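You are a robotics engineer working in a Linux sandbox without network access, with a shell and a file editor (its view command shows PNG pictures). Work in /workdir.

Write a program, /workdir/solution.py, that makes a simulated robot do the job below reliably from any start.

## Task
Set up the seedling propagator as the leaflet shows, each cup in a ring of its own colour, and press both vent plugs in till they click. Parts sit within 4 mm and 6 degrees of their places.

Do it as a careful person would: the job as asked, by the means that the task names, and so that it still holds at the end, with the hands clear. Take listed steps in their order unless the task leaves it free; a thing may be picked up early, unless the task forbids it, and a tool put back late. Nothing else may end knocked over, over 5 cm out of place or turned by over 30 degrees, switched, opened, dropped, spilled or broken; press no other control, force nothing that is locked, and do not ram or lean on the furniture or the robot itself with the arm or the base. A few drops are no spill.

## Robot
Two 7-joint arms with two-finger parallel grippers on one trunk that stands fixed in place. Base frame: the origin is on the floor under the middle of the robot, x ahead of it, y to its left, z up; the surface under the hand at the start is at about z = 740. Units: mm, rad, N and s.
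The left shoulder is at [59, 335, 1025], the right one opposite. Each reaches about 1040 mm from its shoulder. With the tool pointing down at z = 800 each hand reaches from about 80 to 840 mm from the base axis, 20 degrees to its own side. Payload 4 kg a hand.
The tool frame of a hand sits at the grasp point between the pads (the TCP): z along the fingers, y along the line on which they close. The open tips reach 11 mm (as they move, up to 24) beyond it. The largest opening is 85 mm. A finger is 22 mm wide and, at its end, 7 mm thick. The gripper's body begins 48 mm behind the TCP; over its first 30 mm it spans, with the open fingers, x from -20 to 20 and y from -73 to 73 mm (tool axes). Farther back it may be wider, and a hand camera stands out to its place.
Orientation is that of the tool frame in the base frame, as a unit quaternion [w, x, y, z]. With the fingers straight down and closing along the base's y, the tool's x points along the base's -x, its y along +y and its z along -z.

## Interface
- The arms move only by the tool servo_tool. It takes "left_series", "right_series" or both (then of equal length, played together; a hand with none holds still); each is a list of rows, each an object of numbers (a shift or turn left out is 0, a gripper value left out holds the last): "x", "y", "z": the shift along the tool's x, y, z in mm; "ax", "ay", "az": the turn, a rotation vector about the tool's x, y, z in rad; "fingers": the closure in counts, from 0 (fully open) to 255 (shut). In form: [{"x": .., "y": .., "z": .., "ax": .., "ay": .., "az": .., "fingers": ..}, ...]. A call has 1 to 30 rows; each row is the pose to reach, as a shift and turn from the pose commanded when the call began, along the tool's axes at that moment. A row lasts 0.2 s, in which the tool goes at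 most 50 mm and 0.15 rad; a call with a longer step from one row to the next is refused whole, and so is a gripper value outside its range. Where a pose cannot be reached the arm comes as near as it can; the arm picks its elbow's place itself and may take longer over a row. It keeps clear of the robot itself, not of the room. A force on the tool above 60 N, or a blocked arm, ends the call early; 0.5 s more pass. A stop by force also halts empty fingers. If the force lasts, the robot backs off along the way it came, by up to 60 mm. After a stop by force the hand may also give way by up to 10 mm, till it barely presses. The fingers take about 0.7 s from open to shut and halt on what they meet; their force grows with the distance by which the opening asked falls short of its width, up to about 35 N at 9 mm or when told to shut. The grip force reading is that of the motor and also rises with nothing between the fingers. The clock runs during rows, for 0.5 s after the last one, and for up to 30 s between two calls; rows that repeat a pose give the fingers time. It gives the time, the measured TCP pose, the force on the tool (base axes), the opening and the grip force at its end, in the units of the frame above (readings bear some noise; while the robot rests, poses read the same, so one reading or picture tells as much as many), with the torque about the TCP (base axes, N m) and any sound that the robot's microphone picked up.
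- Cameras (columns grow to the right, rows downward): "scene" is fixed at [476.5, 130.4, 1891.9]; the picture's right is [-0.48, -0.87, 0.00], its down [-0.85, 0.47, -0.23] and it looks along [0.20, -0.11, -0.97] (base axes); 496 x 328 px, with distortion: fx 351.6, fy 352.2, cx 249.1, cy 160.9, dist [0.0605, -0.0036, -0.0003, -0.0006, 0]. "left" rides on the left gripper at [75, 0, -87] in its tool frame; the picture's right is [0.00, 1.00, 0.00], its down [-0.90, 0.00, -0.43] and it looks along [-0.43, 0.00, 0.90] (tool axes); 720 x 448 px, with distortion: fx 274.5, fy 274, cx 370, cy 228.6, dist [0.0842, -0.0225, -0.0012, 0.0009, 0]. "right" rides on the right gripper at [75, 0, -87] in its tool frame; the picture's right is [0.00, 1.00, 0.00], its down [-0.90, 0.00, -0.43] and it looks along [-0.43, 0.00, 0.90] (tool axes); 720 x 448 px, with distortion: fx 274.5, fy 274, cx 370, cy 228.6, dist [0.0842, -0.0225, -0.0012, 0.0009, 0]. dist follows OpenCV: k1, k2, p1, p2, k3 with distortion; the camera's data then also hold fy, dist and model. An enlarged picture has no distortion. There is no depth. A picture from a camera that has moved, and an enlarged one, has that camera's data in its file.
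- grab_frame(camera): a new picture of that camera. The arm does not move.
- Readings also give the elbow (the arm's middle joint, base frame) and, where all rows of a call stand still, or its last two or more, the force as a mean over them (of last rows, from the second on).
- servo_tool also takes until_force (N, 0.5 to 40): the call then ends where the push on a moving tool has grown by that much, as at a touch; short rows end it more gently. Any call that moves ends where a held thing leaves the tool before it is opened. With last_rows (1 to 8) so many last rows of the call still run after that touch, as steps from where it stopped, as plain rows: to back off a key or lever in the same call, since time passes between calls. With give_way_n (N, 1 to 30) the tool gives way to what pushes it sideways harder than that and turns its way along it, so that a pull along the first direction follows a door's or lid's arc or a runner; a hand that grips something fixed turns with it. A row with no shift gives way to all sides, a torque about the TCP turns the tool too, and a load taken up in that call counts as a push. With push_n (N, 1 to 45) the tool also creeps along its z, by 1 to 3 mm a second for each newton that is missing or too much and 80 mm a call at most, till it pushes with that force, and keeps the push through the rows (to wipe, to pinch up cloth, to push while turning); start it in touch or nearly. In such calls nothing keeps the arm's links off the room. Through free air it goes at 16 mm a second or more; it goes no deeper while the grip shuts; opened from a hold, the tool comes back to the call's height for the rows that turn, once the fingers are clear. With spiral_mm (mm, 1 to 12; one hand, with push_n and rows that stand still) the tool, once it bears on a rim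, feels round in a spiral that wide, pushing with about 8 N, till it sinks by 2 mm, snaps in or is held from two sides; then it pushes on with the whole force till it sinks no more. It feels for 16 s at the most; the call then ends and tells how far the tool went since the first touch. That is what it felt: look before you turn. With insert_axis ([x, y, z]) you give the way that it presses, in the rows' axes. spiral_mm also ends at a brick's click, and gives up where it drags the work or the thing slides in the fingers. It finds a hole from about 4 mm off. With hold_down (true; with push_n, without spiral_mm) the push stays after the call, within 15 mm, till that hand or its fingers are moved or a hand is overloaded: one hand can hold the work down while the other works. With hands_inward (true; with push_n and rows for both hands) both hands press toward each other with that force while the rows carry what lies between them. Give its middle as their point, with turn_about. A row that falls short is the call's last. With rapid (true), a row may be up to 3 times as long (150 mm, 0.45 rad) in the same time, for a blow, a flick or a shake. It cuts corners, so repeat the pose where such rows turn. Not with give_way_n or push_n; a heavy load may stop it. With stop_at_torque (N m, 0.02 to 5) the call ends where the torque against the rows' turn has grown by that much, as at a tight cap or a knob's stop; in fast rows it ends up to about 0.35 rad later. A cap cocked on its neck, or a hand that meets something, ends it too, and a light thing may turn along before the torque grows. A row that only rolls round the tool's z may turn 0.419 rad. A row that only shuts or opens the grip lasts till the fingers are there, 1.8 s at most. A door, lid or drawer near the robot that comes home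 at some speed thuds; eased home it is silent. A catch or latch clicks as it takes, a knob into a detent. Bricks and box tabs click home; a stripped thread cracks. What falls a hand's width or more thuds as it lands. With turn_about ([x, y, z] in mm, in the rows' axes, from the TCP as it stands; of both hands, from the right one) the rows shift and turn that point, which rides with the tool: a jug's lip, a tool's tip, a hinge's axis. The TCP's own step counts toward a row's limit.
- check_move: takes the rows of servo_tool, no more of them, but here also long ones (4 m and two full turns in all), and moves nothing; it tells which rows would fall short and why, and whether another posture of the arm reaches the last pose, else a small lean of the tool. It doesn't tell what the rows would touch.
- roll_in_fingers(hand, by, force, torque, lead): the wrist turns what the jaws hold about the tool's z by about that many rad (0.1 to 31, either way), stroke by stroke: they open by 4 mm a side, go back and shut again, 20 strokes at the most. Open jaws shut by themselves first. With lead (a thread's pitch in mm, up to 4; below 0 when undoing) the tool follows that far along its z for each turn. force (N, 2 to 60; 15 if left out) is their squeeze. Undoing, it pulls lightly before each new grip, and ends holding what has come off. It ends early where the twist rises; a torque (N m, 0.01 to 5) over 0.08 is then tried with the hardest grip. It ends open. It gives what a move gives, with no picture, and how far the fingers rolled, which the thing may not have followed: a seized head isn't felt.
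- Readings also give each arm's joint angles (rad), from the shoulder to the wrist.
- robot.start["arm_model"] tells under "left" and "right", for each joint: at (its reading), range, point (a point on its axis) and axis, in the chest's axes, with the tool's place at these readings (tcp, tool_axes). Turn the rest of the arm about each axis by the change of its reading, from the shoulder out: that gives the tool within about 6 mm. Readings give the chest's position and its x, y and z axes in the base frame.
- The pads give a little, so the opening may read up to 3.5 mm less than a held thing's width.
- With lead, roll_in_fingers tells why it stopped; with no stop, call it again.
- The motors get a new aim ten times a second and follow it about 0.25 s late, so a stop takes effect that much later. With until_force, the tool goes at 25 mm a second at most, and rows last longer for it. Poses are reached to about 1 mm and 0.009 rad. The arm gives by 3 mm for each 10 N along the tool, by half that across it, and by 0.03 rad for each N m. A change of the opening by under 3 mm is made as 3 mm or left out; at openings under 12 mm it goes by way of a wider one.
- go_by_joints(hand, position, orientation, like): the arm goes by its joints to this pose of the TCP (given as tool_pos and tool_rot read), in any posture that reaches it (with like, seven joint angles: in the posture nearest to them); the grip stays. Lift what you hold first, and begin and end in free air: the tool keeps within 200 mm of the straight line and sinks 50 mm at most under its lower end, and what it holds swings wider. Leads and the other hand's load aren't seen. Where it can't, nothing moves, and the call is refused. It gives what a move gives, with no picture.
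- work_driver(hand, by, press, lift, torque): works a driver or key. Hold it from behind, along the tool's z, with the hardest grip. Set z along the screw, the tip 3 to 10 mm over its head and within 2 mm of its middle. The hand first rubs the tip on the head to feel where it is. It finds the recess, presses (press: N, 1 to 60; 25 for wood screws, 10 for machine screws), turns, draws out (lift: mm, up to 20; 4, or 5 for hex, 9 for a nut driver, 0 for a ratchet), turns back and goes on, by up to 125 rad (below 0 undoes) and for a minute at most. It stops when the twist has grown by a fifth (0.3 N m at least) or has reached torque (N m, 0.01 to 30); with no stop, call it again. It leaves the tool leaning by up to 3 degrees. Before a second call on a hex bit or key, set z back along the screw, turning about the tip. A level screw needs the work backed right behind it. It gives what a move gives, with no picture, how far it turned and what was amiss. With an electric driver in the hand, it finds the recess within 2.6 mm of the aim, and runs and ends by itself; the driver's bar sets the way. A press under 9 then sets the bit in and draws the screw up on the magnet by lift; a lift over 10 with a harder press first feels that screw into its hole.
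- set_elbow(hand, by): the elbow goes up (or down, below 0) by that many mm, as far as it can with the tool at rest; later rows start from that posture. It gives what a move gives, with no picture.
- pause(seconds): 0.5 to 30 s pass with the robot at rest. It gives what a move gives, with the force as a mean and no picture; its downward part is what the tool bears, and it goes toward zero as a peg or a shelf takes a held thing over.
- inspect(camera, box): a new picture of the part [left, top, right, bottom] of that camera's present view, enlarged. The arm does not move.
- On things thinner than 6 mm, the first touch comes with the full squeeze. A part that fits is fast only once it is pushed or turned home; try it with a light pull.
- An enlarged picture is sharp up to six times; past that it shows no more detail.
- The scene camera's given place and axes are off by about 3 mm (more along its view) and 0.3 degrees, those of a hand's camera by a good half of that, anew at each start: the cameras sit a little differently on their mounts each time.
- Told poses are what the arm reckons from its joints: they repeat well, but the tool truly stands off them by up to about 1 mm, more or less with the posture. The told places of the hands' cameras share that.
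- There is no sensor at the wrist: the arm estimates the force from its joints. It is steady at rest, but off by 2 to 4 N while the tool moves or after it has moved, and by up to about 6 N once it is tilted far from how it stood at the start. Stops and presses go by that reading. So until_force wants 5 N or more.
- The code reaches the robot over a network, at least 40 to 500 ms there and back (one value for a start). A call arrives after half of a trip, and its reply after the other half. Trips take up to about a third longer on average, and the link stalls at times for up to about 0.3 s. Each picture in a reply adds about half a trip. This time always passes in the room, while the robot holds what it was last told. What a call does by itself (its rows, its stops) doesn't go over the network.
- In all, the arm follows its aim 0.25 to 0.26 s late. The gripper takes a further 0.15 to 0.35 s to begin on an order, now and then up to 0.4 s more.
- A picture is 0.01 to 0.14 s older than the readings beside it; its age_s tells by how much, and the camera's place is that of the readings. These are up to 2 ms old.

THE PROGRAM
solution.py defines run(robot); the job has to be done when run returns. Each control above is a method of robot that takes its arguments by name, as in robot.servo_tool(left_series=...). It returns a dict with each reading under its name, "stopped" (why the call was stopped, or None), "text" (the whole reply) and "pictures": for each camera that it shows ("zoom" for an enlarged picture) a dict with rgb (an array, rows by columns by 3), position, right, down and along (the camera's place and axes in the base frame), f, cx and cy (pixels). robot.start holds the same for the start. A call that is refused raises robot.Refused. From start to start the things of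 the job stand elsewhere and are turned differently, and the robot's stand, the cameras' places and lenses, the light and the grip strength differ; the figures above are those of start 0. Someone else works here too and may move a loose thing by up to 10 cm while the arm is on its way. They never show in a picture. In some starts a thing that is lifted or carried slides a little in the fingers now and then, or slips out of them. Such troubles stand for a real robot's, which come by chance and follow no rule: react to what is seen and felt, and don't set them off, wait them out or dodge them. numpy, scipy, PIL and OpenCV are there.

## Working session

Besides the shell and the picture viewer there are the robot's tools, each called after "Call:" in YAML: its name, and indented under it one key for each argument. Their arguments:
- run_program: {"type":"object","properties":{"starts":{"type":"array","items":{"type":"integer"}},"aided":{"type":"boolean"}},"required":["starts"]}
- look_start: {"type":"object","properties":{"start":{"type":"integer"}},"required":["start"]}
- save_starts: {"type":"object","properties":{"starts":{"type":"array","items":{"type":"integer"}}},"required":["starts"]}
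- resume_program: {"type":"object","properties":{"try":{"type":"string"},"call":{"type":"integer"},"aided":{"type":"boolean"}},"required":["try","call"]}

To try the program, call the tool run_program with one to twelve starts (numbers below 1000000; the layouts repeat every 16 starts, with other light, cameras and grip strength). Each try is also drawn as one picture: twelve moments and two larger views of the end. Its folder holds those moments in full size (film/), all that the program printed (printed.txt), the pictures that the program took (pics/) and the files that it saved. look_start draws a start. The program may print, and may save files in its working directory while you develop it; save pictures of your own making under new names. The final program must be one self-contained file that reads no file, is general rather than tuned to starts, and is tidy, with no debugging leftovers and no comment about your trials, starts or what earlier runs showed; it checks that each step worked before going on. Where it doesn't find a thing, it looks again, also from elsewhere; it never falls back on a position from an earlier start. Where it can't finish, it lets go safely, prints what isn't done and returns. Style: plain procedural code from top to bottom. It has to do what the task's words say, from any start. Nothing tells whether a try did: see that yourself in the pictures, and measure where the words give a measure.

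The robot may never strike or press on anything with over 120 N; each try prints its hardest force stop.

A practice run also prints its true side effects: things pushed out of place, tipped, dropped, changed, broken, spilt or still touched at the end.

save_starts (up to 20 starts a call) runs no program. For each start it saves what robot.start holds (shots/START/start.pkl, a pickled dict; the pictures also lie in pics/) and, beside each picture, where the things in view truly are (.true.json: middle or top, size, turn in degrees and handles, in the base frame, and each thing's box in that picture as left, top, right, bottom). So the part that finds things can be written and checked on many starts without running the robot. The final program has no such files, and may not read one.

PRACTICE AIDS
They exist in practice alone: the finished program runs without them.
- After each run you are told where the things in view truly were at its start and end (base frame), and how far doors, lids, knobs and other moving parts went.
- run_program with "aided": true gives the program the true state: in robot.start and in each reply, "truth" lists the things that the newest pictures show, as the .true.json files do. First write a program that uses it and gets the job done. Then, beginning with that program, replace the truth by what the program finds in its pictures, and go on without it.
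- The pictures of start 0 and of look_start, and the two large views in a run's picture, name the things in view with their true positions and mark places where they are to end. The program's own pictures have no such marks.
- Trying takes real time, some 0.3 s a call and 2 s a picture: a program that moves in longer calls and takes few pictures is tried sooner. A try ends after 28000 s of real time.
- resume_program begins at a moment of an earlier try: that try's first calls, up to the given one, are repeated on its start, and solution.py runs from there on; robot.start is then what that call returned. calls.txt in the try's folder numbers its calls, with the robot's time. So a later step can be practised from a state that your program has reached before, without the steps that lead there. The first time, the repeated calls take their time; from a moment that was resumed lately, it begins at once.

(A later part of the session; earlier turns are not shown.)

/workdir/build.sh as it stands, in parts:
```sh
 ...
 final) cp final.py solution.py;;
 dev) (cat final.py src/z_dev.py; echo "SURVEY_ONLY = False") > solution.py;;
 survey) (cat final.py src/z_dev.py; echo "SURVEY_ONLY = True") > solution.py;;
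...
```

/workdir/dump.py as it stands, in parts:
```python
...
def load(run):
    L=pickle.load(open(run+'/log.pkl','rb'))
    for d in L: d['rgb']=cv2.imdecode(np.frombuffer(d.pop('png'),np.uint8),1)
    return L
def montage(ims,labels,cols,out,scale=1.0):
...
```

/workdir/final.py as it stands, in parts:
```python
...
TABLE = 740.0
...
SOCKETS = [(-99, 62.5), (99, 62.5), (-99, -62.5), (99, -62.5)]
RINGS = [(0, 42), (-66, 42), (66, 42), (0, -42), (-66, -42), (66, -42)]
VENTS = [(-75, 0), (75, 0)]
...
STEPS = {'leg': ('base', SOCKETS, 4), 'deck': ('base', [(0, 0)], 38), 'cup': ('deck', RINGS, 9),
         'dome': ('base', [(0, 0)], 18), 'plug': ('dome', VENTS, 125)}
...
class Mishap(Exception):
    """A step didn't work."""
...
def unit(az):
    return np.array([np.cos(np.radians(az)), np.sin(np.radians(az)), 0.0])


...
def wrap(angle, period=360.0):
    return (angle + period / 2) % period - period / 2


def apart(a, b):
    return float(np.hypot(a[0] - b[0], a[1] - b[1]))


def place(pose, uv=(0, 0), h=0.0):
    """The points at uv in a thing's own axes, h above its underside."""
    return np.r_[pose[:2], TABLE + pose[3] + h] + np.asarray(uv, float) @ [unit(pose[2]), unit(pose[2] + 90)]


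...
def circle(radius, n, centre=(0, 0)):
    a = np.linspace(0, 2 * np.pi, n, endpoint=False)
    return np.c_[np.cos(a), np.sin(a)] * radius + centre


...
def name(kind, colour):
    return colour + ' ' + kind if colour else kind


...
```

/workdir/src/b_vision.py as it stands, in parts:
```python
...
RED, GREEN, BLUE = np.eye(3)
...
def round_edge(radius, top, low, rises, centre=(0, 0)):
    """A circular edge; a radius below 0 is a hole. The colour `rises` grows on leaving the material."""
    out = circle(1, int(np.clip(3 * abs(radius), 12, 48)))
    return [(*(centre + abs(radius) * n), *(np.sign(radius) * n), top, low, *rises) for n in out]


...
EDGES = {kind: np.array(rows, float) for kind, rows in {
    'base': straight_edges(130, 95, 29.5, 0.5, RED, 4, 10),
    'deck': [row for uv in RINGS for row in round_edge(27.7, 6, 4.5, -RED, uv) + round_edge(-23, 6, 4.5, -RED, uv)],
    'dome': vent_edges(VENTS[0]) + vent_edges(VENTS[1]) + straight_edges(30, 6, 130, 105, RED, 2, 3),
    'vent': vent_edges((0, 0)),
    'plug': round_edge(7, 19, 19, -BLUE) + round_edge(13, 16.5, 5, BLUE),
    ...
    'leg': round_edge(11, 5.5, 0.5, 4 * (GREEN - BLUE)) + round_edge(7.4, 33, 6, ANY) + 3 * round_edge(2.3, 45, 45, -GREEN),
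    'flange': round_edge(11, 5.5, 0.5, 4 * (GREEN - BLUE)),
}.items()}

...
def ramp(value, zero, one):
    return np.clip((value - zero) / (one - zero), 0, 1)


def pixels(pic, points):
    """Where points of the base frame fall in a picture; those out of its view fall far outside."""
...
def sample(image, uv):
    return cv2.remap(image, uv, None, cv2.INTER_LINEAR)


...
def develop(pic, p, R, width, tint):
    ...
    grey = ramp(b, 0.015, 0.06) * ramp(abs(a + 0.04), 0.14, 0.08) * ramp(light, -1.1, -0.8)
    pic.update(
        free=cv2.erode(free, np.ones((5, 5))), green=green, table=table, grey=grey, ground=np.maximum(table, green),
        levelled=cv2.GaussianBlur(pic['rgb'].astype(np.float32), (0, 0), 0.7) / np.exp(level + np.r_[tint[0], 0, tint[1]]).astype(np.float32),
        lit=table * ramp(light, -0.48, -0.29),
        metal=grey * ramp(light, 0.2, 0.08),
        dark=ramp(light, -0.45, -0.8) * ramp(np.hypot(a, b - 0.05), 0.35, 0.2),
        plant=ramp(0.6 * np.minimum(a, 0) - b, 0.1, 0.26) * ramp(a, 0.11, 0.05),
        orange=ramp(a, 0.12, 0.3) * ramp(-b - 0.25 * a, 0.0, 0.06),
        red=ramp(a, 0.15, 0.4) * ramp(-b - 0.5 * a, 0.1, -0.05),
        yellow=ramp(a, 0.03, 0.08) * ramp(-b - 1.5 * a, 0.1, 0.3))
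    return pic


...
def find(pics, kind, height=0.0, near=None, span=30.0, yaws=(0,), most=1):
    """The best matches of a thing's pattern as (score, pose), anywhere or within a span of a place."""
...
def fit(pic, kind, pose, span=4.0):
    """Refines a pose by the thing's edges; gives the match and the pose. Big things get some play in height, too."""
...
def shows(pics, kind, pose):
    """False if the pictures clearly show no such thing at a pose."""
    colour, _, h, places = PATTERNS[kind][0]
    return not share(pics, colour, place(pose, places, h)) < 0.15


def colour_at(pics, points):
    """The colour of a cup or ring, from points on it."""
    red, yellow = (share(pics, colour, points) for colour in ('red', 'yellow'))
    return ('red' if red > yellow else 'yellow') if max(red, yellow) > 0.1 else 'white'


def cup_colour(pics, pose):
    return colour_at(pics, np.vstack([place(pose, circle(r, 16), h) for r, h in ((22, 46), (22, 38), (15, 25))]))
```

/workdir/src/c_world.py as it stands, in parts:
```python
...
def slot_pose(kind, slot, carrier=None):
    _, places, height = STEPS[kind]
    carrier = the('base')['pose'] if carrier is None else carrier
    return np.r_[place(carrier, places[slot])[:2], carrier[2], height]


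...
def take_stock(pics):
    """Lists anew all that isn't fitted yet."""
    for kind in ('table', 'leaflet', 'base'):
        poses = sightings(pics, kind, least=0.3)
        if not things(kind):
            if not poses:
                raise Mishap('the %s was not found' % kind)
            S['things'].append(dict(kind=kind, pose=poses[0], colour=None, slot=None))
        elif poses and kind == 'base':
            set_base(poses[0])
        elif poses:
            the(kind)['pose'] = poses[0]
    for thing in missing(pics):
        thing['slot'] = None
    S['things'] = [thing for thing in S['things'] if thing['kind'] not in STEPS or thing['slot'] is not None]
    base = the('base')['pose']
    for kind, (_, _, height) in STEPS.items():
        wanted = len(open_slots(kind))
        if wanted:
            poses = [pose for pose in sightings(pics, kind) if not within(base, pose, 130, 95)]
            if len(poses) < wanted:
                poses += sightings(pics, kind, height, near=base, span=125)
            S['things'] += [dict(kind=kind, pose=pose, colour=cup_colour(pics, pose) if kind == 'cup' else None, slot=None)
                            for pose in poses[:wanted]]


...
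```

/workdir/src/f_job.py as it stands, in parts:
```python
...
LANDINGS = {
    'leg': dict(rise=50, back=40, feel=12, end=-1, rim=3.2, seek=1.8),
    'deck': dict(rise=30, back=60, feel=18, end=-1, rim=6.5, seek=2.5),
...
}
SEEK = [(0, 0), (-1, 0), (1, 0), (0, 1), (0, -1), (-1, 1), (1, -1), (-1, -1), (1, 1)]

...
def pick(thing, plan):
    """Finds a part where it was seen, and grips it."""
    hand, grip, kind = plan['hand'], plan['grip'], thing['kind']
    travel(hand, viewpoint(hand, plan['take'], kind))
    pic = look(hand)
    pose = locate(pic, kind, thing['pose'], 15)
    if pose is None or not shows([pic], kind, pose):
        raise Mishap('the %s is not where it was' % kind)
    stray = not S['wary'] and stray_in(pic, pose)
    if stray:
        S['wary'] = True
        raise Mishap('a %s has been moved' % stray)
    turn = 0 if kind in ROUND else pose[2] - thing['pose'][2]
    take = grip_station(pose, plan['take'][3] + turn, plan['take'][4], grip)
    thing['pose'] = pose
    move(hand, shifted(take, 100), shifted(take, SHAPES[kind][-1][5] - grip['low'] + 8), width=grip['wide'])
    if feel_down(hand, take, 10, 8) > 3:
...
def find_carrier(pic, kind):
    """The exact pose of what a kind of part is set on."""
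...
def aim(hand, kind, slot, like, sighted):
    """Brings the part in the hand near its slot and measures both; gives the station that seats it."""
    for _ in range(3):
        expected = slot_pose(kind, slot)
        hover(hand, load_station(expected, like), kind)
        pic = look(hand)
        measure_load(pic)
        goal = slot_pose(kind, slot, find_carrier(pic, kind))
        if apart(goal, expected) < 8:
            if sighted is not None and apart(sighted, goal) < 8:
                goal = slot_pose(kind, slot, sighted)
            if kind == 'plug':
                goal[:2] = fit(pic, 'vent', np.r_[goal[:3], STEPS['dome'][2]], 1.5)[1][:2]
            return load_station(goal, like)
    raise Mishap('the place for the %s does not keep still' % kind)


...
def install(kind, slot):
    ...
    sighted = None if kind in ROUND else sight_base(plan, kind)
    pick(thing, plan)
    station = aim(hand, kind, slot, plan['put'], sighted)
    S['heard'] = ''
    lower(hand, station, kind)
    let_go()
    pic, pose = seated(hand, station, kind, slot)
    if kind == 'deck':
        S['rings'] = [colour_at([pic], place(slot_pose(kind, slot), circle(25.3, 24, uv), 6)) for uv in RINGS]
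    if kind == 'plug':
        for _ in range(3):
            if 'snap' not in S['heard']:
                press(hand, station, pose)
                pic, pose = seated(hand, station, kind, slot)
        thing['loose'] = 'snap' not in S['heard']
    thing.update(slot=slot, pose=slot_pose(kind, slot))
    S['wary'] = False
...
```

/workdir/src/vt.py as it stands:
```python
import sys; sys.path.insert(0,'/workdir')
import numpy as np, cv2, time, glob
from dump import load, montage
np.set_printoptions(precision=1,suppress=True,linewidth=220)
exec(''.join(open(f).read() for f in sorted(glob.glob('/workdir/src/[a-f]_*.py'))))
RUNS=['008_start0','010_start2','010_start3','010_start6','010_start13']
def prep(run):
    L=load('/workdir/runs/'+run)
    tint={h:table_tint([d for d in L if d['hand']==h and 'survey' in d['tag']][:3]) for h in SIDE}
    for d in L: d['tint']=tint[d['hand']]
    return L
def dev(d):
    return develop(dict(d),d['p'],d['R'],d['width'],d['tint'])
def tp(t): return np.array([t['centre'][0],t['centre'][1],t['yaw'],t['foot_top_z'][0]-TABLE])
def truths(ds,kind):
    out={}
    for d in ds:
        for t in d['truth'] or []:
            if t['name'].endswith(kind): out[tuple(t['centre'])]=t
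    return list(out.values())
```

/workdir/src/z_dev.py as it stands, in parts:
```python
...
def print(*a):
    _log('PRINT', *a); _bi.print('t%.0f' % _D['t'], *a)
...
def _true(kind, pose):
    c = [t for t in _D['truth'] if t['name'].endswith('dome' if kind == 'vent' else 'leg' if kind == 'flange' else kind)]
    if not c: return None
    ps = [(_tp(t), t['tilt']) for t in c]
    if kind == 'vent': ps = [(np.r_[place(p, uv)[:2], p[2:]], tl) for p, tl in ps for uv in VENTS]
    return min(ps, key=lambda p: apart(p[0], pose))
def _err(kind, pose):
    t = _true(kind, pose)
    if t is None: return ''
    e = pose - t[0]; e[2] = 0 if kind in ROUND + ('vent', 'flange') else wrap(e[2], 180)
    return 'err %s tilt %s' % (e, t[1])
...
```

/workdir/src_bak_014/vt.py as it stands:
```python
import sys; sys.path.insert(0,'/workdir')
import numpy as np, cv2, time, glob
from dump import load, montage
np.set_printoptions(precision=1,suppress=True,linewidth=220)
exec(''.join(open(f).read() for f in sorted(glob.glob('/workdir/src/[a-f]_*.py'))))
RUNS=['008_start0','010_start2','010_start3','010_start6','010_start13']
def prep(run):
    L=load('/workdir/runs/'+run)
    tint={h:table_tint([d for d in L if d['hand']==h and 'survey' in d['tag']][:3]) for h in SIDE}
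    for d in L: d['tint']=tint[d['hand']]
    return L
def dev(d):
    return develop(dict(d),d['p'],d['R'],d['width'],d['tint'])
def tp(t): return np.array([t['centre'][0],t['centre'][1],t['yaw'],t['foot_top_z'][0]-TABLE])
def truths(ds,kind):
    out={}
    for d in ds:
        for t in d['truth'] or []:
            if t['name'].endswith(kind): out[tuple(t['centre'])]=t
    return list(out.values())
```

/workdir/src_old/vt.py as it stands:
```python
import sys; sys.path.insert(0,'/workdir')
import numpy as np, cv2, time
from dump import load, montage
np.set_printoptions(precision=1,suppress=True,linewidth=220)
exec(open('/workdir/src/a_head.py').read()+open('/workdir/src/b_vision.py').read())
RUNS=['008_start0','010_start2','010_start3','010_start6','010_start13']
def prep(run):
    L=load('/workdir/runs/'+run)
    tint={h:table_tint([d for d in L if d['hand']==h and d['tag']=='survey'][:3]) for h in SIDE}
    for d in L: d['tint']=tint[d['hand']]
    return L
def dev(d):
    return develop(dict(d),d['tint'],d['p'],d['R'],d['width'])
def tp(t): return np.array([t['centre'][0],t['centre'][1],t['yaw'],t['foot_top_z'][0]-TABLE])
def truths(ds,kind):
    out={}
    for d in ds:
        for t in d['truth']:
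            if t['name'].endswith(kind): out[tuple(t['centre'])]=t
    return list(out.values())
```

```bash
cd /workdir; for f in runs/015*/log.txt; do echo "== $f"; grep -E "FELT4.* leg|PLAN leg" $f | sed -E 's/PLAN leg .*-> (\[[^]]*\]).*(left|right) (.*) 15 .*/P \1 \2 \3/; s/ +FELT4 short/  /; s/leg true//; s/yaw 0//' | cut -c1-100; done | head -120; grep -h FELT4 runs/015*/log.txt | grep -v leg | awk '$3>1.8' | cut -c1-120
```

```text
== runs/015_start32/log.txt
P [835.  54. -90.   4.] right [58.5 50. ] [35. 50.]
   1.0 miss [ 0.2 -0.1]  off [0.5 0. ]  z 4 tilt 0
P [ 837.3 -143.1  -89.7    4. ] right [44.1 35. ] [-7.1 35. ]
   0.9 miss [ 0.6 -0.3]  off [ 0.5 -1. ]  z 4 tilt 0
P [712.6  56.2 -90.3   4. ] left [ 9.2 30. ] [-1.4 30. ]
   1.2 miss [0.3 0.3]  off [0.5 1. ]  z 4 tilt 0
P [ 710.8 -141.7  -90.6    4. ] right [31.9 35. ] [-4.8 35. ]
   1.2 miss [0.5 0.5]  off [-0.5  1. ]  z 4 tilt 0
== runs/015_start33/log.txt
P [835.  59. -90.   4.] right [42. 40.] [15.3 40. ]
   1.1 miss [ 0.1 -0.4]  off [-0.5  1. ]  z 4 tilt 1
P [ 837.9 -138.5  -89.7    4. ] left [-15.3  50. ] [-29.5  50. ]
   0.9 miss [-0.4 -0.1]  off [-0.5  0. ]  z 4 tilt 0
P [708.9  51.6 -90.1   4. ] left [-1.8 35. ] [ 8.2 35. ]
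   0.5 miss [0.2 0.3]  off [-1.5 -1. ]  z 4 tilt 0
P [ 708.7 -144.6  -89.5    4. ] left [-29.7  35. ] [-4.1 35. ]
   0.9 miss [-0.4 -0.3]  off [-0.5 -1. ]  z 4 tilt 0
== runs/015_start34/log.txt
P [835. 104. -90.   4.] right [44.5 45. ] [27.7 45. ]
   0.7 miss [ 0.1 -0.1]  off [0.5 0. ]  z 4 tilt 0
P [835.  -97.5 -90.3   4. ] left [-20.5  45. ] [-27.4  45. ]
   1.0 miss [0.4 1. ]  off [0.5 1. ]  z 4 tilt 0
P [715.3 104.4 -90.4   4. ] left [11.8 35. ] [ 2.1 35. ]
P [710. 104. -90.   4.] left [11.8 35. ] [ 2. 35.]
   6.0 miss [ 0.4 -0.3]  off [1.5 0. ]  z 9 tilt 0
   1.1 miss [ 0.2 -0.1]  off [-0.5  0. ]  z 4 tilt 0
P [714.4 -93.4 -90.    4. ] right [37.8 30. ] [-1.3 30. ]
   5.9 miss [1.  0.4]  off [ 0.5 -1. ]  z 9 tilt 0
   0.8 miss [0.3 0.5]  off [-1.5 -1. ]  z 4 tilt 0
== runs/015_start35/log.txt
P [835. 104. -90.   4.] left [ 0.4 30. ] [ 4.5 30. ]
   0.8 miss [ 0.2 -0.3]  off [0.5 1. ]  z 4 tilt 0
P [836.9 -92.9 -89.9   4. ] right [45.1 40. ] [-13.9  40. ]
   7.6 miss [0.2 0.4]  off [-0.5 -3. ]  z 11 tilt 0
   7.7 miss [0.3 0.3]  off [-2.5 -3. ]  z 11 tilt 0
   7.6 miss [0.3 0. ]  off [ 1.5 -4. ]  z 11 tilt 0
   0.7 miss [0. 0.]  off [-0.5 -1. ]  z 4 tilt 0
P [712.6 102.2 -90.3   4. ] left [ 2.9 35. ] [ 1.9 35. ]
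   0.8 miss [0.5 0.4]  off [0.5 0. ]  z 4 tilt 0
P [711.3 -92.8 -90.    4. ] left [-15.8  35. ] [-81.  35.]
   0.9 miss [ 0.4 -0. ]  off [-0.5  0. ]  z 4 tilt 1
== runs/015_start36/log.txt
P [885.   4. -90.   4.] right [32.1 45. ] [21. 45.]
   1.2 miss [ 0.9 -0.1]  off [ 0.5 -1. ]  z 4 tilt 1
P [ 886.4 -194.   -90.     4. ] right [15.8 35. ] [-11.  35.]
   5.2 miss [1.2 2.2]  off [ 0.5 -1. ]  z 8 tilt 0
   4.8 miss [ 0.8 -0. ]  off [0.2 1.1]  z 8 tilt 0
   7.3 miss [ 0.5 -0.4]  off [3.2 0.1]  z 10 tilt 0
   5.3 miss [ 0.3 -0.6]  off [1.2 1.1]  z 8 tilt 0
   4.6 miss [0.  0.6]  off [ 2.2 -0.9]  z 8 tilt 0
   5.2 miss [ 1.2 -1.7]  off [1.2 1.1]  z 8 tilt 0
   7.6 miss [0.9 0.5]  off [ 5.2 -1.9]  z 11 tilt 0
   0.3 miss [-0.4  0.6]  off [ 0.2 -0.9]  z 4 tilt 0
P [761.7   2.3 -91.1   4. ] left [-40.  35.] [ 6.4 35. ]
   1.1 miss [0.5 0.3]  off [ 0.8 -0.1]  z 4 tilt 0
P [ 756.  -196.   -91.3    4. ] right [-6.7 30. ] [-9.6 30. ]
   1.2 miss [ 0.4 -0.3]  off [-0.8 -0.1]  z 4 tilt 0
== runs/015_start37/log.txt
P [835.  54. -90.   4.] left [-2.1 40. ] [11.4 40. ]
   0.9 miss [0.  0.1]  off [-0.5  0. ]  z 4 tilt 0
P [ 837.8 -144.3  -90.     4. ] left [-8.6 50. ] [-29.8  50. ]
   0.9 miss [ 0.5 -0.5]  off [ 0.5 -1. ]  z 4 tilt 0
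P [712.5  51.9 -90.1   4. ] left [ 8.9 35. ] [ 8.3 35. ]
   1.1 miss [ 0.1 -0.6]  off [-0.5  0. ]  z 4 tilt 1
P [ 712.4 -144.7  -89.9    4. ] left [-27.9  35. ] [-14.  35.]
   1.3 miss [0.1 0.4]  off [-0.5  0. ]  z 4 tilt 0
== runs/015_start39/log.txt
P [887.5   4.  -90.    4. ] right [40.7 45. ] [20.9 45. ]
   8.0 miss [-0.1  0.3]  off [3.5 3. ]  z 11 tilt 0
   7.8 miss [0.5 0.8]  off [2.5 3. ]  z 11 tilt 0
   7.7 miss [ 0.5 -0.6]  off [5.5 2. ]  z 11 tilt 0
   7.8 miss [-0.3  0.5]  off [3.5 5. ]  z 11 tilt 0
   7.0 miss [ 0.  -0.1]  off [ 2.5 -1. ]  z 10 tilt 0
   7.6 miss [-0.2  0. ]  off [-0.5  2. ]  z 11 tilt 0
   7.9 miss [1.1 0.2]  off [ 4.5 -1. ]  z 11 tilt 0
   1.1 miss [0.2 0.4]  off [ 1.5 -1. ]  z 4 tilt 0
P [ 886.4 -192.1  -90.     4. ] right [26.7 35. ] [-10.8  35. ]
   5.9 miss [-0.4  1.1]  off [1.5 0. ]  z 9 tilt 0
   5.6 miss [0.3 0.1]  off [0.5 0. ]  z 9 tilt 0
   7.8 miss [ 0.8 -0.1]  off [5.5 0. ]  z 11 tilt 1
   0.6 miss [ 0.5 -0.1]  off [1.5 1. ]  z 4 tilt 0
P [763.5   4.8 -89.3   4. ] left [-3.7 35. ] [ 6.6 35. ]
   5.9 miss [ 0.5 -0.4]  off [-0.5 -1. ]  z 9 tilt 0
   1.2 miss [-0.2 -0.3]  off [-1.5  0. ]  z 4 tilt 0
P [ 764.8 -193.8  -89.7    4. ] right [26.3 30. ] [ 0.5 30. ]
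   5.8 miss [ 0.7 -0.2]  off [-0.2  0.1]  z 9 tilt 1
   1.0 miss [0.3 0.1]  off [-0.5  0. ]  z 4 tilt 1
== runs/015_start45/log.txt
P [885. 154. -90.   4.] left [-2.9 35. ] [-11.6  35. ]
   5.7 miss [ 1.2 -0.8]  off [1.5 1. ]  z 9 tilt 0
   0.8 miss [-0.2  0.7]  off [-0.5  1. ]  z 4 tilt 0
P [885.7 -41.2 -89.4   4. ] left [-3.5 45. ] [-23.  45.]
   0.8 miss [-0.2  0.2]  off [0.5 1. ]  z 4 tilt 1
P [758.1 155.9 -89.5   4. ] left [12.8 35. ] [ 6.7 35. ]
   1.1 miss [ 0.5 -0.4]  off [-0.5  0. ]  z 4 tilt 0
P [760.9 -41.6 -89.6   4. ] left [-30.1  35. ] [-6.3 35. ]
   0.6 miss [ 0.2 -0.9]  off [ 0.5 -1. ]  z 4 tilt 0
    FELT4 short 3.0 miss [-0.1 -0.7] dome true off [ 1. -1.] yaw 0 z 18 tilt 0
    FELT4 short 4.7 miss [ 0.9 -0.4] cup true off [ 1. -1.] yaw 0 z 9 tilt 1
    FELT4 short 11.9 miss [0.4 0.3] dome true off [2. 1.] yaw 0 z 28 tilt 1
```

```bash
cd /workdir; awk '/PLAN leg/{n++} n==2' runs/015_start36/log.txt | grep -E "lower|FELT|fit" | sed -E 's/ el\[.*\]q?//; s/the commanded pose.*//' | cut -c1-170 | head -60; python3 - <<'E'
exec(open('/workdir/src/vt.py').read())
ims=[];lab=[]
for run,idx in (('015_start36',[8,12]),('015_start39',[8,12]),('015_start35',[8,12])):
    L=load('runs/'+run)
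    for i in idx:
        ims.append(cv2.resize(L[i]['rgb'][130:330,250:490],None,fx=2,fy=2,interpolation=cv2.INTER_CUBIC)); lab.append('%s %d %s'%(run,i,L[i]['tag']))
montage(ims,lab,3,'pics/m0.png',1)
E
```

```text
    fit leg 0.50 [ 574.1 -173.3    0.     0. ] err [1.1 0.7 0.  0. ] tilt 0
    fit leg 0.50 [ 574.1 -173.3    0.     0. ] err [1.1 0.7 0.  0. ] tilt 0
    FELT10 short -0.4 miss [-0.4 -0.1] 
    fit leg 0.53 [ 574.7 -173.4    0.     0. ] err [1.7 0.6 0.  0. ] tilt 0
    fit leg 0.59 [ 846.6 -186.   -27.    53.8] err [ 0.6 -0.   0.  -0.2] tilt 1
    fit base 0.62 [822.9 -98.8 -90.    0. ] err [-0.1 -3.8 -0.   0. ] tilt 0
    fit base 0.62 [822.9 -98.8 -90.    0. ] err [-0.1 -3.8 -0.   0. ] tilt 0
  #46 96 lower/move r [876.8, -196.6, 837.4] F[-0.1, -0.2, -0.9] w14.8  
  #47 98 lower/feel_down/feel_down/move r [876.6, -195.9, 799.3] F[-1.1, -0.3, 0.8] w14.8  
    FELT10 short -0.8 miss [-0.2 -0. ] leg true off [-1.5 -3. ] yaw 0 z 15 tilt 0
  #48 100 lower/touch_down/feel_down/feel_down/move r [878.0, -193.7, 792.3] F[-1.0, 0.4, 2.6] w14.8  
    FELT4 short 5.2 miss [1.2 2.2] leg true off [ 0.5 -1. ] yaw 0 z 8 tilt 0
  #49 100 lower/touch_down/move r [876.8, -195.7, 795.4] F[-0.7, 0.3, -1.3] w14.8  
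  #50 101 lower/touch_down/settle/move r [875.5, -195.3, 800.9] F[0.5, 0.8, -1.1] w14.8  
  #51 102 lower/touch_down/settle/move r [875.0, -196.1, 799.9] F[0.0, 0.6, -1.8] w14.8  
  #52 104 lower/touch_down/feel_down/feel_down/move r [875.8, -195.9, 791.9] F[-0.6, 0.6, -0.4] w14.8 stopped in row 4 (right hand): the force on the tool changed by as m
    FELT4 short 4.8 miss [ 0.8 -0. ] leg true off [0.2 1.1] yaw 0 z 8 tilt 0
  #53 105 lower/touch_down/move r [875.2, -196.9, 800.5] F[0.0, 0.4, -0.3] w14.8  
  #54 106 lower/touch_down/settle/move r [878.0, -194.8, 799.9] F[-1.8, 0.8, 0.7] w14.8  
  #55 107 lower/touch_down/settle/move r [878.4, -195.9, 799.8] F[-1.5, 1.4, -0.7] w14.8  
  #56 108 lower/touch_down/feel_down/feel_down/move r [879.1, -196.3, 794.4] F[-1.9, 0.1, -0.1] w14.8 stopped in row 4 (right hand): the force on the tool changed by as m
    FELT4 short 7.3 miss [ 0.5 -0.4] leg true off [3.2 0.1] yaw 0 z 10 tilt 0
  #57 109 lower/touch_down/move r [879.0, -196.5, 800.3] F[-1.5, -0.2, 0.3] w14.8  
  #58 110 lower/touch_down/settle/move r [876.9, -193.6, 800.2] F[-1.5, -0.2, 0.0] w14.8  
  #59 112 lower/touch_down/feel_down/feel_down/move r [877.1, -194.7, 792.4] F[-1.4, 0.0, 0.1] w14.8 stopped in row 4 (right hand): the force on the tool changed by as mu
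    FELT4 short 5.3 miss [ 0.3 -0.6] leg true off [1.2 1.1] yaw 0 z 8 tilt 0
  #60 113 lower/touch_down/move r [877.4, -194.0, 799.9] F[-1.3, 0.2, -1.8] w14.8  
  #61 114 lower/touch_down/settle/move r [876.3, -197.5, 800.0] F[-0.6, -0.2, 0.1] w14.8  
  #62 115 lower/touch_down/feel_down/feel_down/move r [876.8, -197.1, 791.7] F[-1.0, 0.0, -1.4] w14.8 stopped in row 4 (right hand): the force on the tool changed by as m
    FELT4 short 4.6 miss [0.  0.6] leg true off [ 2.2 -0.9] yaw 0 z 8 tilt 0
  #63 116 lower/touch_down/move r [875.9, -198.0, 800.2] F[-1.9, -0.6, -0.5] w14.8  
  #64 117 lower/touch_down/settle/move r [875.5, -193.5, 801.1] F[-0.7, -0.7, -1.0] w14.8  
  #65 118 lower/touch_down/settle/move r [875.2, -194.0, 799.0] F[-1.5, -0.4, -0.4] w14.8  
  #66 119 lower/touch_down/feel_down/feel_down/move r [876.2, -195.8, 792.3] F[-0.5, -0.9, 4.4] w14.8  
    FELT4 short 5.2 miss [ 1.2 -1.7] leg true off [1.2 1.1] yaw 0 z 8 tilt 0
  #67 120 lower/touch_down/move r [874.5, -194.7, 794.6] F[0.6, -0.2, -1.2] w14.8  
  #68 121 lower/touch_down/settle/move r [878.6, -197.8, 800.8] F[-1.0, 1.1, -1.6] w14.8  
  #69 123 lower/touch_down/feel_down/feel_down/move r [879.5, -197.2, 794.7] F[-1.5, -0.9, 1.2] w14.8 stopped in row 4 (right hand): the force on the tool changed by as m
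    FELT4 short 7.6 miss [0.9 0.5] leg true off [ 5.2 -1.9] yaw 0 z 11 tilt 0
  #70 124 lower/touch_down/move r [879.6, -197.5, 799.8] F[-0.2, -0.4, -0.8] w14.8  
  #71 125 lower/touch_down/settle/move r [874.7, -197.2, 800.6] F[-0.2, 0.9, -0.5] w14.8  
  #72 126 lower/touch_down/feel_down/feel_down/move r [874.6, -197.1, 787.4] F[0.1, 1.6, 1.8] w14.8  
    FELT4 short 0.3 miss [-0.4  0.6] leg true off [ 0.2 -0.9] yaw 0 z 4 tilt 0
    fit base 0.67 [822.2 -97.9 -91.1   0. ] err [ 1.2  0.1 -0.1  0. ] tilt 0
    fit base 0.67 [822.2 -97.9 -91.1   0. ] err [ 1.2  0.1 -0.1  0. ] tilt 0
    fit leg 0.62 [ 883.  -198.3  -91.1    4. ] err [1.  0.7 0.  0. ] tilt 0
    fit leg 0.61 [ 883.  -198.2    0.     4. ] err [1.  0.8 0.  0. ] tilt 0
```

View /workdir/pics/m0.png

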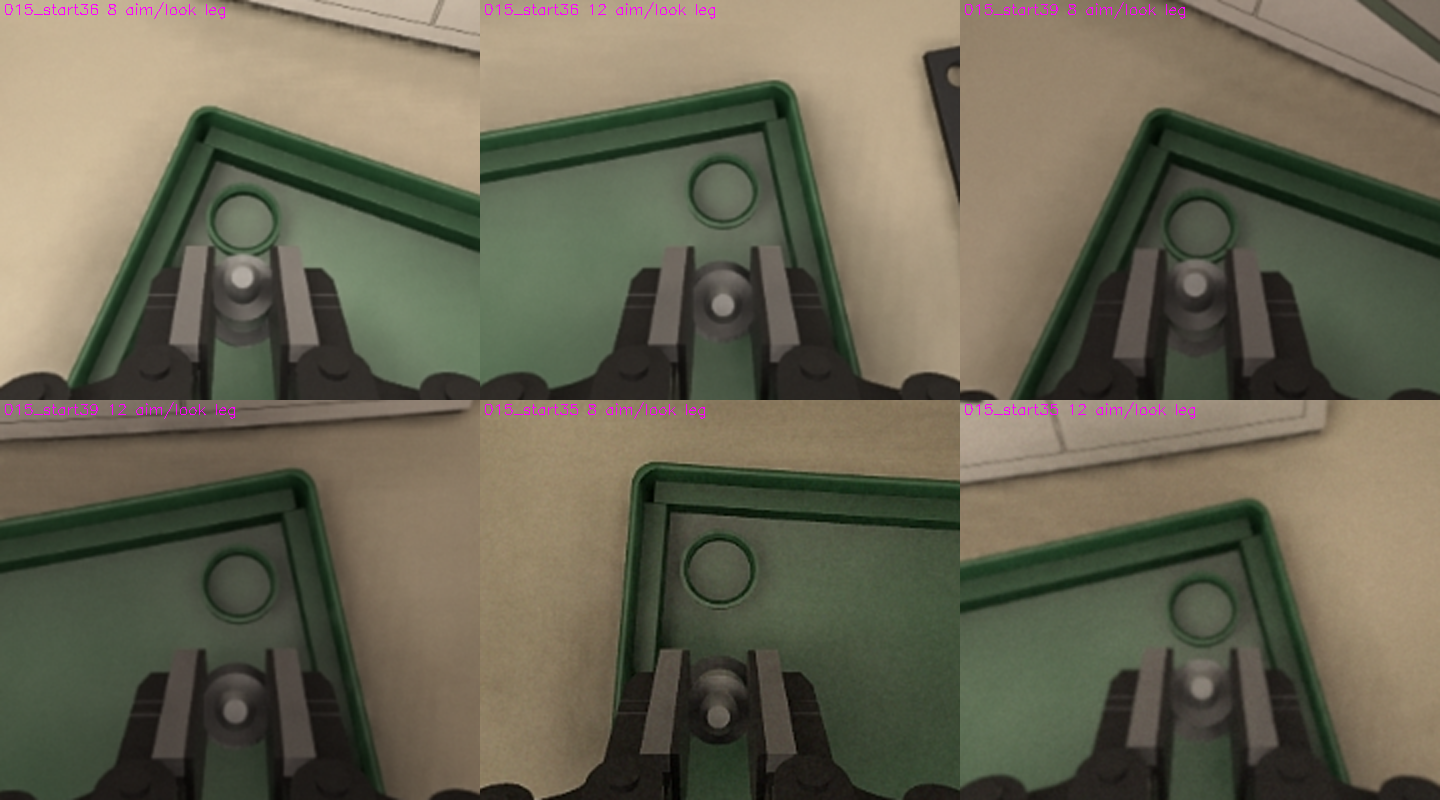

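```bash
cd /workdir; cat > src/t11.py <<'E'
exec(open('/workdir/src/vt.py').read())
import pickle,os
data=[]
for run in sorted(g for a in ('014','015') for g in glob.glob('/workdir/runs/%s*'%a)):
    L=prep(run.split('/')[-1])
    for i,d in enumerate(L):
        if d['tag'].startswith('aim') and d['tag'].endswith('leg'):
            p=dev(d); b=truths([d],'base'); 
            if not b: continue
            b=tp(b[0]); lg=min(truths([d],'leg'),key=lambda t:np.linalg.norm(t['centre']-d['p'])); lg=tp(lg)
            g=min((np.r_[place(b,uv)[:2],0,0] for uv in SOCKETS),key=lambda g:apart(g,d['p']+30*unit(d['az'])))
            m,q=fit(p,'leg',lg,4); mb,qb=fit(p,'base',b,6)
            gb=min((place(qb,uv)[:2] for uv in SOCKETS),key=lambda x:apart(x,g))
            data.append((run[-2:],i,p,g,(q-lg)[:2],gb-g[:2],d['az']))
print(len(data))
def ev(rows,show=False):
    EDGES['socket']=np.array(rows,float); ms=[];es=[]
    for r,i,p,g,el,eb,az in data:
        m,q=fit(p,'socket',g+np.r_[eb,0,0],6); ms.append(m); es.append((q-g)[:2]-el)
        if show: print(r,i,'%.2f'%m,'socket-leg',es[-1],'base-leg',eb-el)
    es=np.array(es); return '%.3f min %.2f'%(np.mean(ms),min(ms)),es.mean(0),es.std(0),np.abs(es).max(0)
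if len(sys.argv)<2:
  for r in (11.3,11.8,12.3):
    for top in (7,9,11): print('in',r,top,*ev(round_edge(-r,top,4,2*GREEN)))
  for r in (13.5,14,14.5,15):
    for top in (9,11): print('out',r,top,*ev(round_edge(r,top,4,4*RED)))
else: print(*ev(eval(sys.argv[1]),len(sys.argv)>2))
e=np.array([d[5]-d[4] for d in data]); print('base',e.mean(0),e.std(0),np.abs(e).max(0))
E
python3 src/t11.py
```

```text
41
in 11.3 7 0.560 min 0.32 [ 0.3 -0.2] [1.7 1.3] [4.6 4.6]
in 11.3 9 0.569 min 0.33 [ 0.2 -0.2] [1.6 1.3] [4.5 4.6]
in 11.3 11 0.574 min 0.33 [0.2 0. ] [1.5 1.1] [4.7 4.5]
in 11.8 7 0.471 min 0.34 [-0.6 -0.6] [1.9 2. ] [3.9 5.1]
in 11.8 9 0.488 min 0.33 [-0.5 -0.6] [1.9 1.9] [4.1 5. ]
in 11.8 11 0.503 min 0.33 [-0.3 -0.9] [1.7 2. ] [4. 5.]
in 12.3 7 0.431 min 0.33 [-1.4  0.1] [1.5 1.3] [4.4 4.7]
in 12.3 9 0.426 min 0.34 [-1.6  0.2] [1.6 1.6] [4.4 5.9]
in 12.3 11 0.420 min 0.33 [-1.7  0.2] [1.8 1.8] [4.5 6.1]
out 13.5 9 0.719 min 0.48 [0.5 0.1] [1.4 0.7] [3.6 1.5]
out 13.5 11 0.682 min 0.47 [0.  0.1] [1.5 0.6] [3.6 1.4]
out 14 9 0.624 min 0.39 [0.  0.1] [1.8 0.7] [3.7 1.5]
out 14 11 0.595 min 0.41 [-0.8 -0. ] [1.5 0.9] [4.  2.8]
out 14.5 9 0.568 min 0.36 [-0.6 -0.3] [1.6 1.3] [3.7 3.4]
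out 14.5 11 0.555 min 0.36 [-0.8 -0.5] [1.7 1.5] [3.8 3.6]
out 15 9 0.535 min 0.38 [-0.5 -1. ] [1.5 1.6] [3.2 3.9]
out 15 11 0.520 min 0.37 [-0.8 -0.9] [1.7 1.8] [4.2 4.1]
base [ 0.3 -0.1] [1.4 1.2] [4.  3.7]
```

```bash
cd /workdir; cat >> src/t11.py <<'E'
E
python3 - <<'E'
src=open('/workdir/src/t11.py').read().split('if len(sys.argv)<2')[0]
exec(src)
for r in (10.4,10.7,11.0):
    for top in (9,11): print('in',r,top,*ev(round_edge(-r,top,4,2*GREEN)))
for r in (12.6,12.9,13.2):
    for top in (8,10): print('out',r,top,*ev(round_edge(r,top,4,4*RED)))
# rectified views
ims=[];lab=[]
for r,i,p,g,el,eb,az in data[::3][:12]:
    k=np.arange(-22,22,0.125); X,Y=np.meshgrid(-k,-k,indexing='ij')
    pts=np.dstack([g[0]+X,g[1]+Y,np.full_like(X,TABLE+8)])
    im=sample(p['rgb'],pixels(p,pts)); im=np.clip(im*1.8,0,255).astype(np.uint8)
    for rad in (11,14): 
        for a in range(0,360,15): cv2.circle(im,(int(176+rad*8*np.cos(np.radians(a))),int(176+rad*8*np.sin(np.radians(a)))),1,(255,255,0),-1)
    ims.append(im); lab.append('%s %d eye %s'%(r,i,(p['position']-np.r_[g[:2],748]).round()))
montage(ims,lab,4,'pics/m0.png',1)
E
```

```text
41
in 10.4 9 0.552 min 0.40 [ 0.6 -0.2] [1.2 0.8] [3.1 1.9]
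in 10.4 11 0.541 min 0.40 [ 0.7 -0.3] [1.2 0.7] [3.3 1.9]
in 10.7 9 0.582 min 0.41 [ 0.5 -0.1] [1.1 0.6] [2.6 1.5]
in 10.7 11 0.573 min 0.40 [ 0.4 -0.1] [1.1 0.6] [2.5 1.6]
in 11.0 9 0.591 min 0.37 [ 0.5 -0.1] [1.  0.6] [2.6 1.3]
in 11.0 11 0.588 min 0.37 [ 0.4 -0.1] [1.  0.6] [2.4 1.3]
out 12.6 8 0.707 min 0.46 [ 0.9 -0. ] [1.3 0.7] [3.6 1.4]
out 12.6 10 0.728 min 0.51 [ 0.6 -0. ] [1.3 0.6] [3.6 1.4]
out 12.9 8 0.740 min 0.51 [ 0.9 -0. ] [1.2 0.6] [3.5 1.3]
out 12.9 10 0.747 min 0.50 [0.5 0. ] [1.2 0.6] [2.6 1.4]
out 13.2 8 0.750 min 0.52 [ 0.9 -0. ] [1.3 0.6] [3.1 1.4]
out 13.2 10 0.738 min 0.48 [0.5 0.1] [1.3 0.6] [3.1 1.2]
```

View /workdir/pics/m0.png

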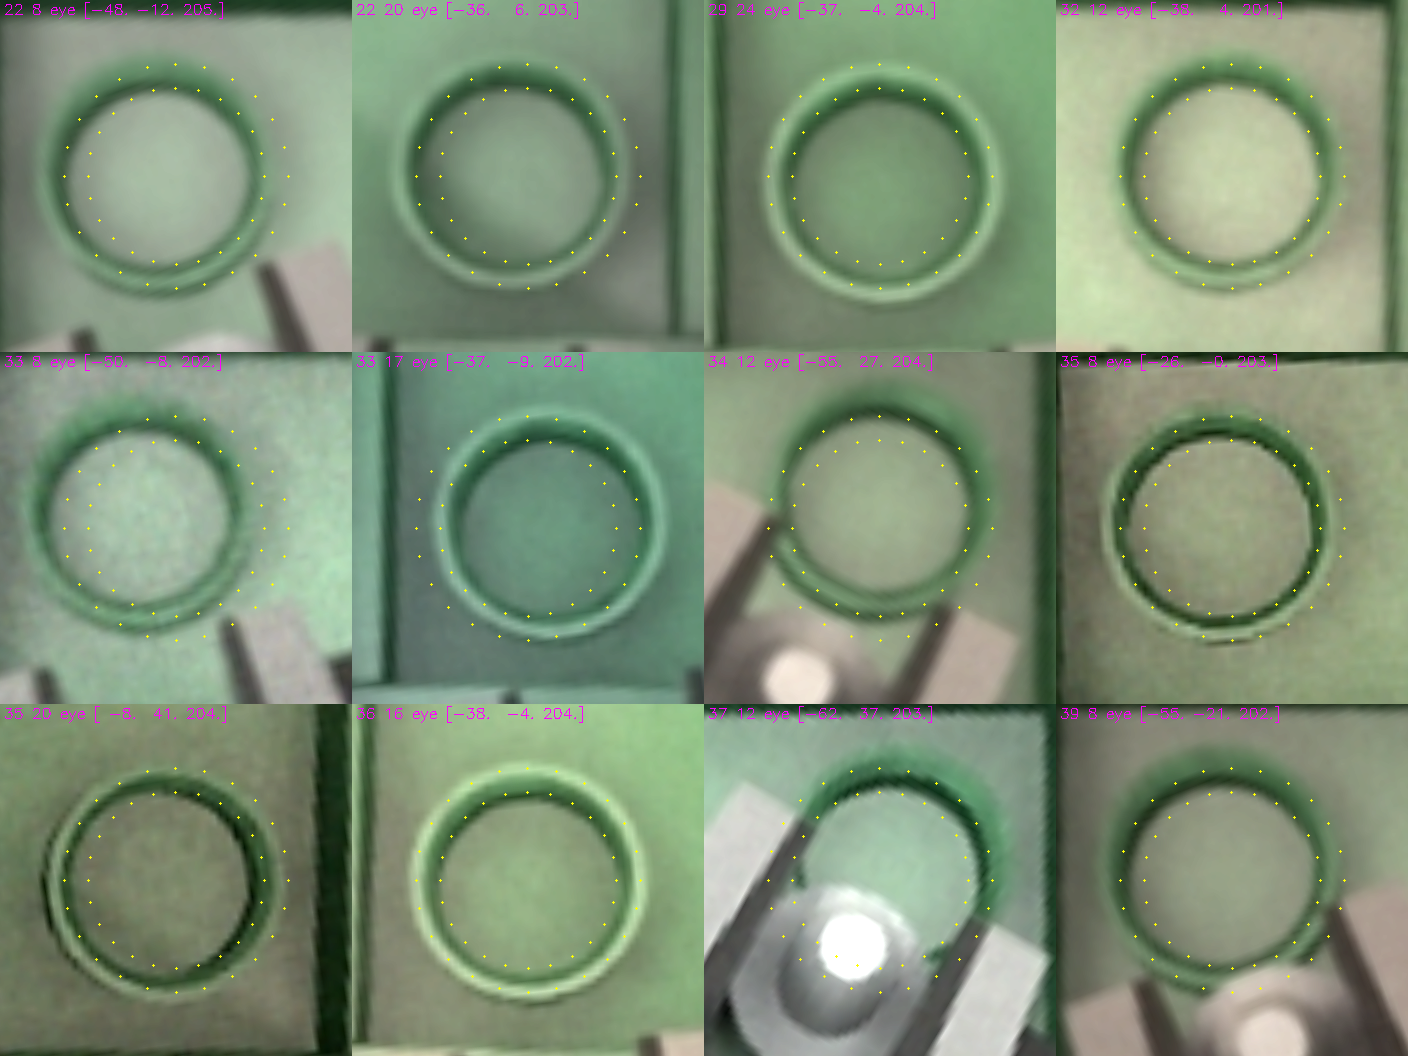

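```bash
cd /workdir; python3 src/t11.py "2*round_edge(-10.9,10,4,2*GREEN)+round_edge(12.9,10.5,4,4*RED)"; python3 src/t11.py "round_edge(-10.9,10,4,2*GREEN)+round_edge(12.9,11,4,4*RED)";  python3 src/t11.py "round_edge(-10.9,11,5,2*GREEN)+round_edge(12.9,11,6,4*RED)" 1
```

```text
41
0.637 min 0.53 [ 0.5 -0.1] [1.1 0.6] [2.5 1.2]
base [ 0.3 -0.1] [1.4 1.2] [4.  3.7]
41
0.662 min 0.54 [ 0.5 -0.1] [1.1 0.6] [2.5 1.2]
base [ 0.3 -0.1] [1.4 1.2] [4.  3.7]
41
22 8 0.65 socket-leg [ 1.  -0.3] base-leg [1.  0.2]
22 12 0.63 socket-leg [1.4 0.2] base-leg [-0.1  0.7]
22 16 0.58 socket-leg [0.6 0.4] base-leg [1.5 0.2]
22 20 0.66 socket-leg [ 1.2 -0.3] base-leg [ 1.7 -0.3]
29 8 0.71 socket-leg [1.  0.3] base-leg [-0.4 -1.9]
29 20 0.61 socket-leg [1.9 0.2] base-leg [1.4 0.1]
29 24 0.64 socket-leg [-0.4  0.4] base-leg [0.1 0.2]
29 28 0.70 socket-leg [ 0.7 -0.5] base-leg [ 1.2 -0.3]
32 8 0.56 socket-leg [1.7 0.5] base-leg [1.7 1.2]
32 12 0.70 socket-leg [ 0.2 -0.4] base-leg [-0.7 -0.2]
32 16 0.68 socket-leg [ 1.4 -0.2] base-leg [ 1.1 -0. ]
32 20 0.69 socket-leg [0.3 0.5] base-leg [0.2 0.9]
33 8 0.64 socket-leg [-1.3  0.4] base-leg [-0.9  0.4]
33 12 0.57 socket-leg [ 0.9 -0.3] base-leg [-0.3  0.4]
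33 13 0.54 socket-leg [-0.3  0.8] base-leg [-1.5  1.3]
33 17 0.62 socket-leg [-1.3 -1.2] base-leg [-4.  -1.8]
33 21 0.67 socket-leg [ 0.1 -0.9] base-leg [-1.9 -0.6]
34 8 0.63 socket-leg [1.2 0.1] base-leg [1.1 0.6]
34 12 0.61 socket-leg [ 0.2 -0.4] base-leg [ 1.2 -1.1]
34 23 0.60 socket-leg [-0.8  0.5] base-leg [0.1 0.4]
34 27 0.71 socket-leg [-0.8 -1.1] base-leg [-0.2 -1.2]
35 8 0.79 socket-leg [ 1.2 -0. ] base-leg [2. 1.]
35 12 0.65 socket-leg [-0.4  0.1] base-leg [-1.  -3.7]
35 16 0.72 socket-leg [0.2 0.7] base-leg [0.2 0.5]
35 20 0.72 socket-leg [-1.3  0.2] base-leg [-1.1  0.5]
36 8 0.68 socket-leg [ 0.3 -0.8] base-leg [-1.1 -0.9]
36 12 0.75 socket-leg [ 0.4 -0.2] base-leg [-0.7 -3.6]
36 16 0.69 socket-leg [0.1 0.7] base-leg [0.7 0.6]
36 20 0.74 socket-leg [-2.   0.2] base-leg [-1.1 -0.3]
37 8 0.74 socket-leg [0.8 0.7] base-leg [-0.4  0.6]
37 12 0.54 socket-leg [ 1.2 -1. ] base-leg [-0.2 -0.2]
37 16 0.72 socket-leg [-0.7 -0.1] base-leg [ 0.2 -0. ]
37 20 0.77 socket-leg [-1.  -0.6] base-leg [ 0.3 -1.2]
39 8 0.68 socket-leg [2.  0.7] base-leg [3.8 2.2]
39 12 0.71 socket-leg [2.3 0.4] base-leg [ 3.9 -0.9]
39 16 0.64 socket-leg [0.  0.8] base-leg [0.2 1. ]
39 20 0.71 socket-leg [ 1.8 -1. ] base-leg [ 2.  -1.5]
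45 8 0.70 socket-leg [-0.  -0.4] base-leg [0.4 1. ]
45 12 0.65 socket-leg [1.5 0.9] base-leg [0.3 1.4]
45 16 0.61 socket-leg [-1.3 -0.3] base-leg [-0.6 -0.3]
45 20 0.68 socket-leg [ 0.8 -0.7] base-leg [ 1.3 -0.5]
0.665 min 0.54 [ 0.4 -0. ] [1.  0.6] [2.3 1.2]
base [ 0.3 -0.1] [1.4 1.2] [4.  3.7]
```

```bash
cd /workdir; python3 - <<'E'
def sub(path, old, new):
    s=open(path).read(); assert s.count(old)==1, (path, old, s.count(old)); open(path,'w').write(s.replace(old,new))
b='src/b_vision.py'
sub(b,"""    'flange': round_edge(11, 5.5, 0.5, 4 * (GREEN - BLUE)),
""","""    'socket': round_edge(-10.9, 11, 5, 2 * GREEN) + round_edge(12.9, 11, 6, 4 * RED),
""")
sub(b,"""ramp(-b - 0.25 * a, 0.0, 0.06),
        red=ramp(a, 0.15, 0.4) * ramp(-b - 0.5 * a, 0.1, -0.05),
        yellow=ramp(a, 0.03, 0.08) * ramp(-b - 1.5 * a, 0.1, 0.3))""","""ramp(-b - 0.25 * a, 0.0, 0.06))""")
s=open(b).read(); a=s.index('def colour_at(')
s=s[:a]+'''def colour_at(pics, pose, radius, h, centre=(0, 0)):
    """The colour of a cup's rim or of a ring; None if it is hidden."""
    uvs = [pixels(pic, place(pose, circle(radius, 24, centre), h)[None]) for pic in pics]
    seen = np.vstack([sample(pic['levelled'], uv)[sample(pic['free'], uv) > 0.5] for pic, uv in zip(pics, uvs)])
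    if len(seen) < 4:
        return None
    r, g, b = np.log(seen + 0.03).T
    return 'yellow' if np.median(b - g) < -0.26 else 'red' if np.median(r - g) > 0.04 else 'white'


def own_colour(pics, kind, pose):
    return colour_at(pics, pose, 21.7, 46.5) if kind == 'cup' else None
'''
open(b,'w').write(s)
sub('src/c_world.py',"""colour=cup_colour(pics, pose) if kind == 'cup' else None, slot=None)
                            for pose in poses[:wanted]]""","""colour=own_colour(pics, kind, pose), slot=None) for pose in poses[:wanted]]""")
f='src/f_job.py'
sub(f,"""[colour_at([pic], place(slot_pose(kind, slot), circle(25.3, 24, uv), 6)) for uv in RINGS]""","""[colour_at([pic], pose, 25.3, 6, uv) for uv in RINGS]""")
sub(f,"""    if pose is None or not shows([pic], kind, pose):
        raise Mishap('the %s is not where it was' % kind)
    stray""","""    if pose is None or not shows([pic], kind, pose) or own_colour([pic], kind, pose) != thing['colour']:
        raise Mishap('the %s is not where it was' % name(kind, thing['colour']))
    stray""")
sub(f,"'leg': dict(rise=50, back=40,","'leg': dict(rise=50, back=52,")
sub(f,"""        goal = slot_pose(kind, slot, find_carrier(pic, kind))
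        if apart(goal, expected) < 8:
""","""        carrier = find_carrier(pic, kind)
        goal = slot_pose(kind, slot, carrier)
        if apart(goal, expected) < 8:
""")
sub(f,"""            if kind == 'plug':
                goal[:2] = fit(pic, 'vent', np.r_[goal[:3], STEPS['dome'][2]], 1.5)[1][:2]
""","""            if kind in HOLES:
                goal[:2] = fit(pic, HOLES[kind], np.r_[goal[:3], carrier[3]], 4.5)[1][:2]
""")
sub(f,"SEEK = [","HOLES = {'leg': 'socket', 'plug': 'vent'}\nSEEK = [")
z='src/z_dev.py'
sub(z,"'leg' if kind == 'flange'","'base' if kind == 'socket'")
sub(z,"    return min(ps,","    if kind == 'socket': ps = [(np.r_[place(p, uv)[:2], p[2:]], tl) for p, tl in ps for uv in SOCKETS]\n    return min(ps,")
sub(z,"('vent', 'flange')","('vent', 'socket')")
E
cat > src/t12.py <<'E'
exec(open('/workdir/src/vt.py').read())
import collections
D=collections.defaultdict(list); bad=0; n=0
for run in sorted(g for a in sys.argv[1:] for g in glob.glob('/workdir/runs/%s*'%a)):
    L=prep(run.split('/')[-1]); sv=[dev(d) for d in L[:6]]
    for sc,pose in find(sv,'cup',most=6):
        t=min(truths(L[:6],'cup'),key=lambda t:apart(t['centre'],pose)); n+=1; bad+=own_colour(sv,'cup',pose)!=t['name'].split()[0]
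    for i,d in enumerate(L):
        kind=d['tag'].split()[-1]
        if d['tag'].startswith('aim') and kind=='plug':
            p=dev(d); t=tp(truths([d],'dome')[0]); m,q=fit(p,'dome',t,6)
            g=min((np.r_[place(q,uv)[:2],0,18] for uv in VENTS),key=lambda g:apart(g,d['p']+30*unit(d['az'])))
            D['vent'].append(apart(fit(p,'vent',g,1.5)[1],fit(p,'vent',g,4.5)[1]))
        if d['tag'].startswith('seated') and truths([d],STEPS[kind][0]):
            p=dev(d); c=STEPS[kind][0]; t=tp(truths([d],c)[0]); t[3]=round(t[3]); m,q=fit(p,c,t,6)
            g=min((slot_pose_ for slot_pose_ in (np.r_[place(q,uv)[:2],q[2],STEPS[kind][2]] for uv in STEPS[kind][1])),key=lambda g:apart(g,d['p']+30*unit(d['az'])))
            D['seated',kind].append(apart(fit(p,kind,g,6)[1],g))
            if kind=='deck':
                g[2]=-90+wrap(g[2]+90,180); n+=1; bad+=[colour_at([p],fit(p,kind,g,6)[1],25.3,6,uv) for uv in RINGS]!='white red yellow white yellow red'.split()
print('colours wrong',bad,'of',n)
for k in D: print(k,len(D[k]),np.sort(D[k])[::-1][:6],np.median(D[k]).round(1))
E
python3 src/t12.py 013 014 015
```

```text
colours wrong 0 of 136
('seated', 'leg') 40 [3.1 2.7 1.8 1.7 1.4 1.4] 0.7
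('seated', 'deck') 10 [1.6 1.2 1.1 0.9 0.9 0.9] 0.9
('seated', 'cup') 58 [3.4 2.5 2.4 2.4 2.1 2.1] 1.2
('seated', 'dome') 9 [1.7 1.3 1.1 0.9 0.8 0.6] 0.8
vent 18 [0.1 0.1 0.1 0.1 0.1 0.1] 0.0
('seated', 'plug') 36 [2.8 2.4 2.4 2.3 2.3 2.3] 1.8
```

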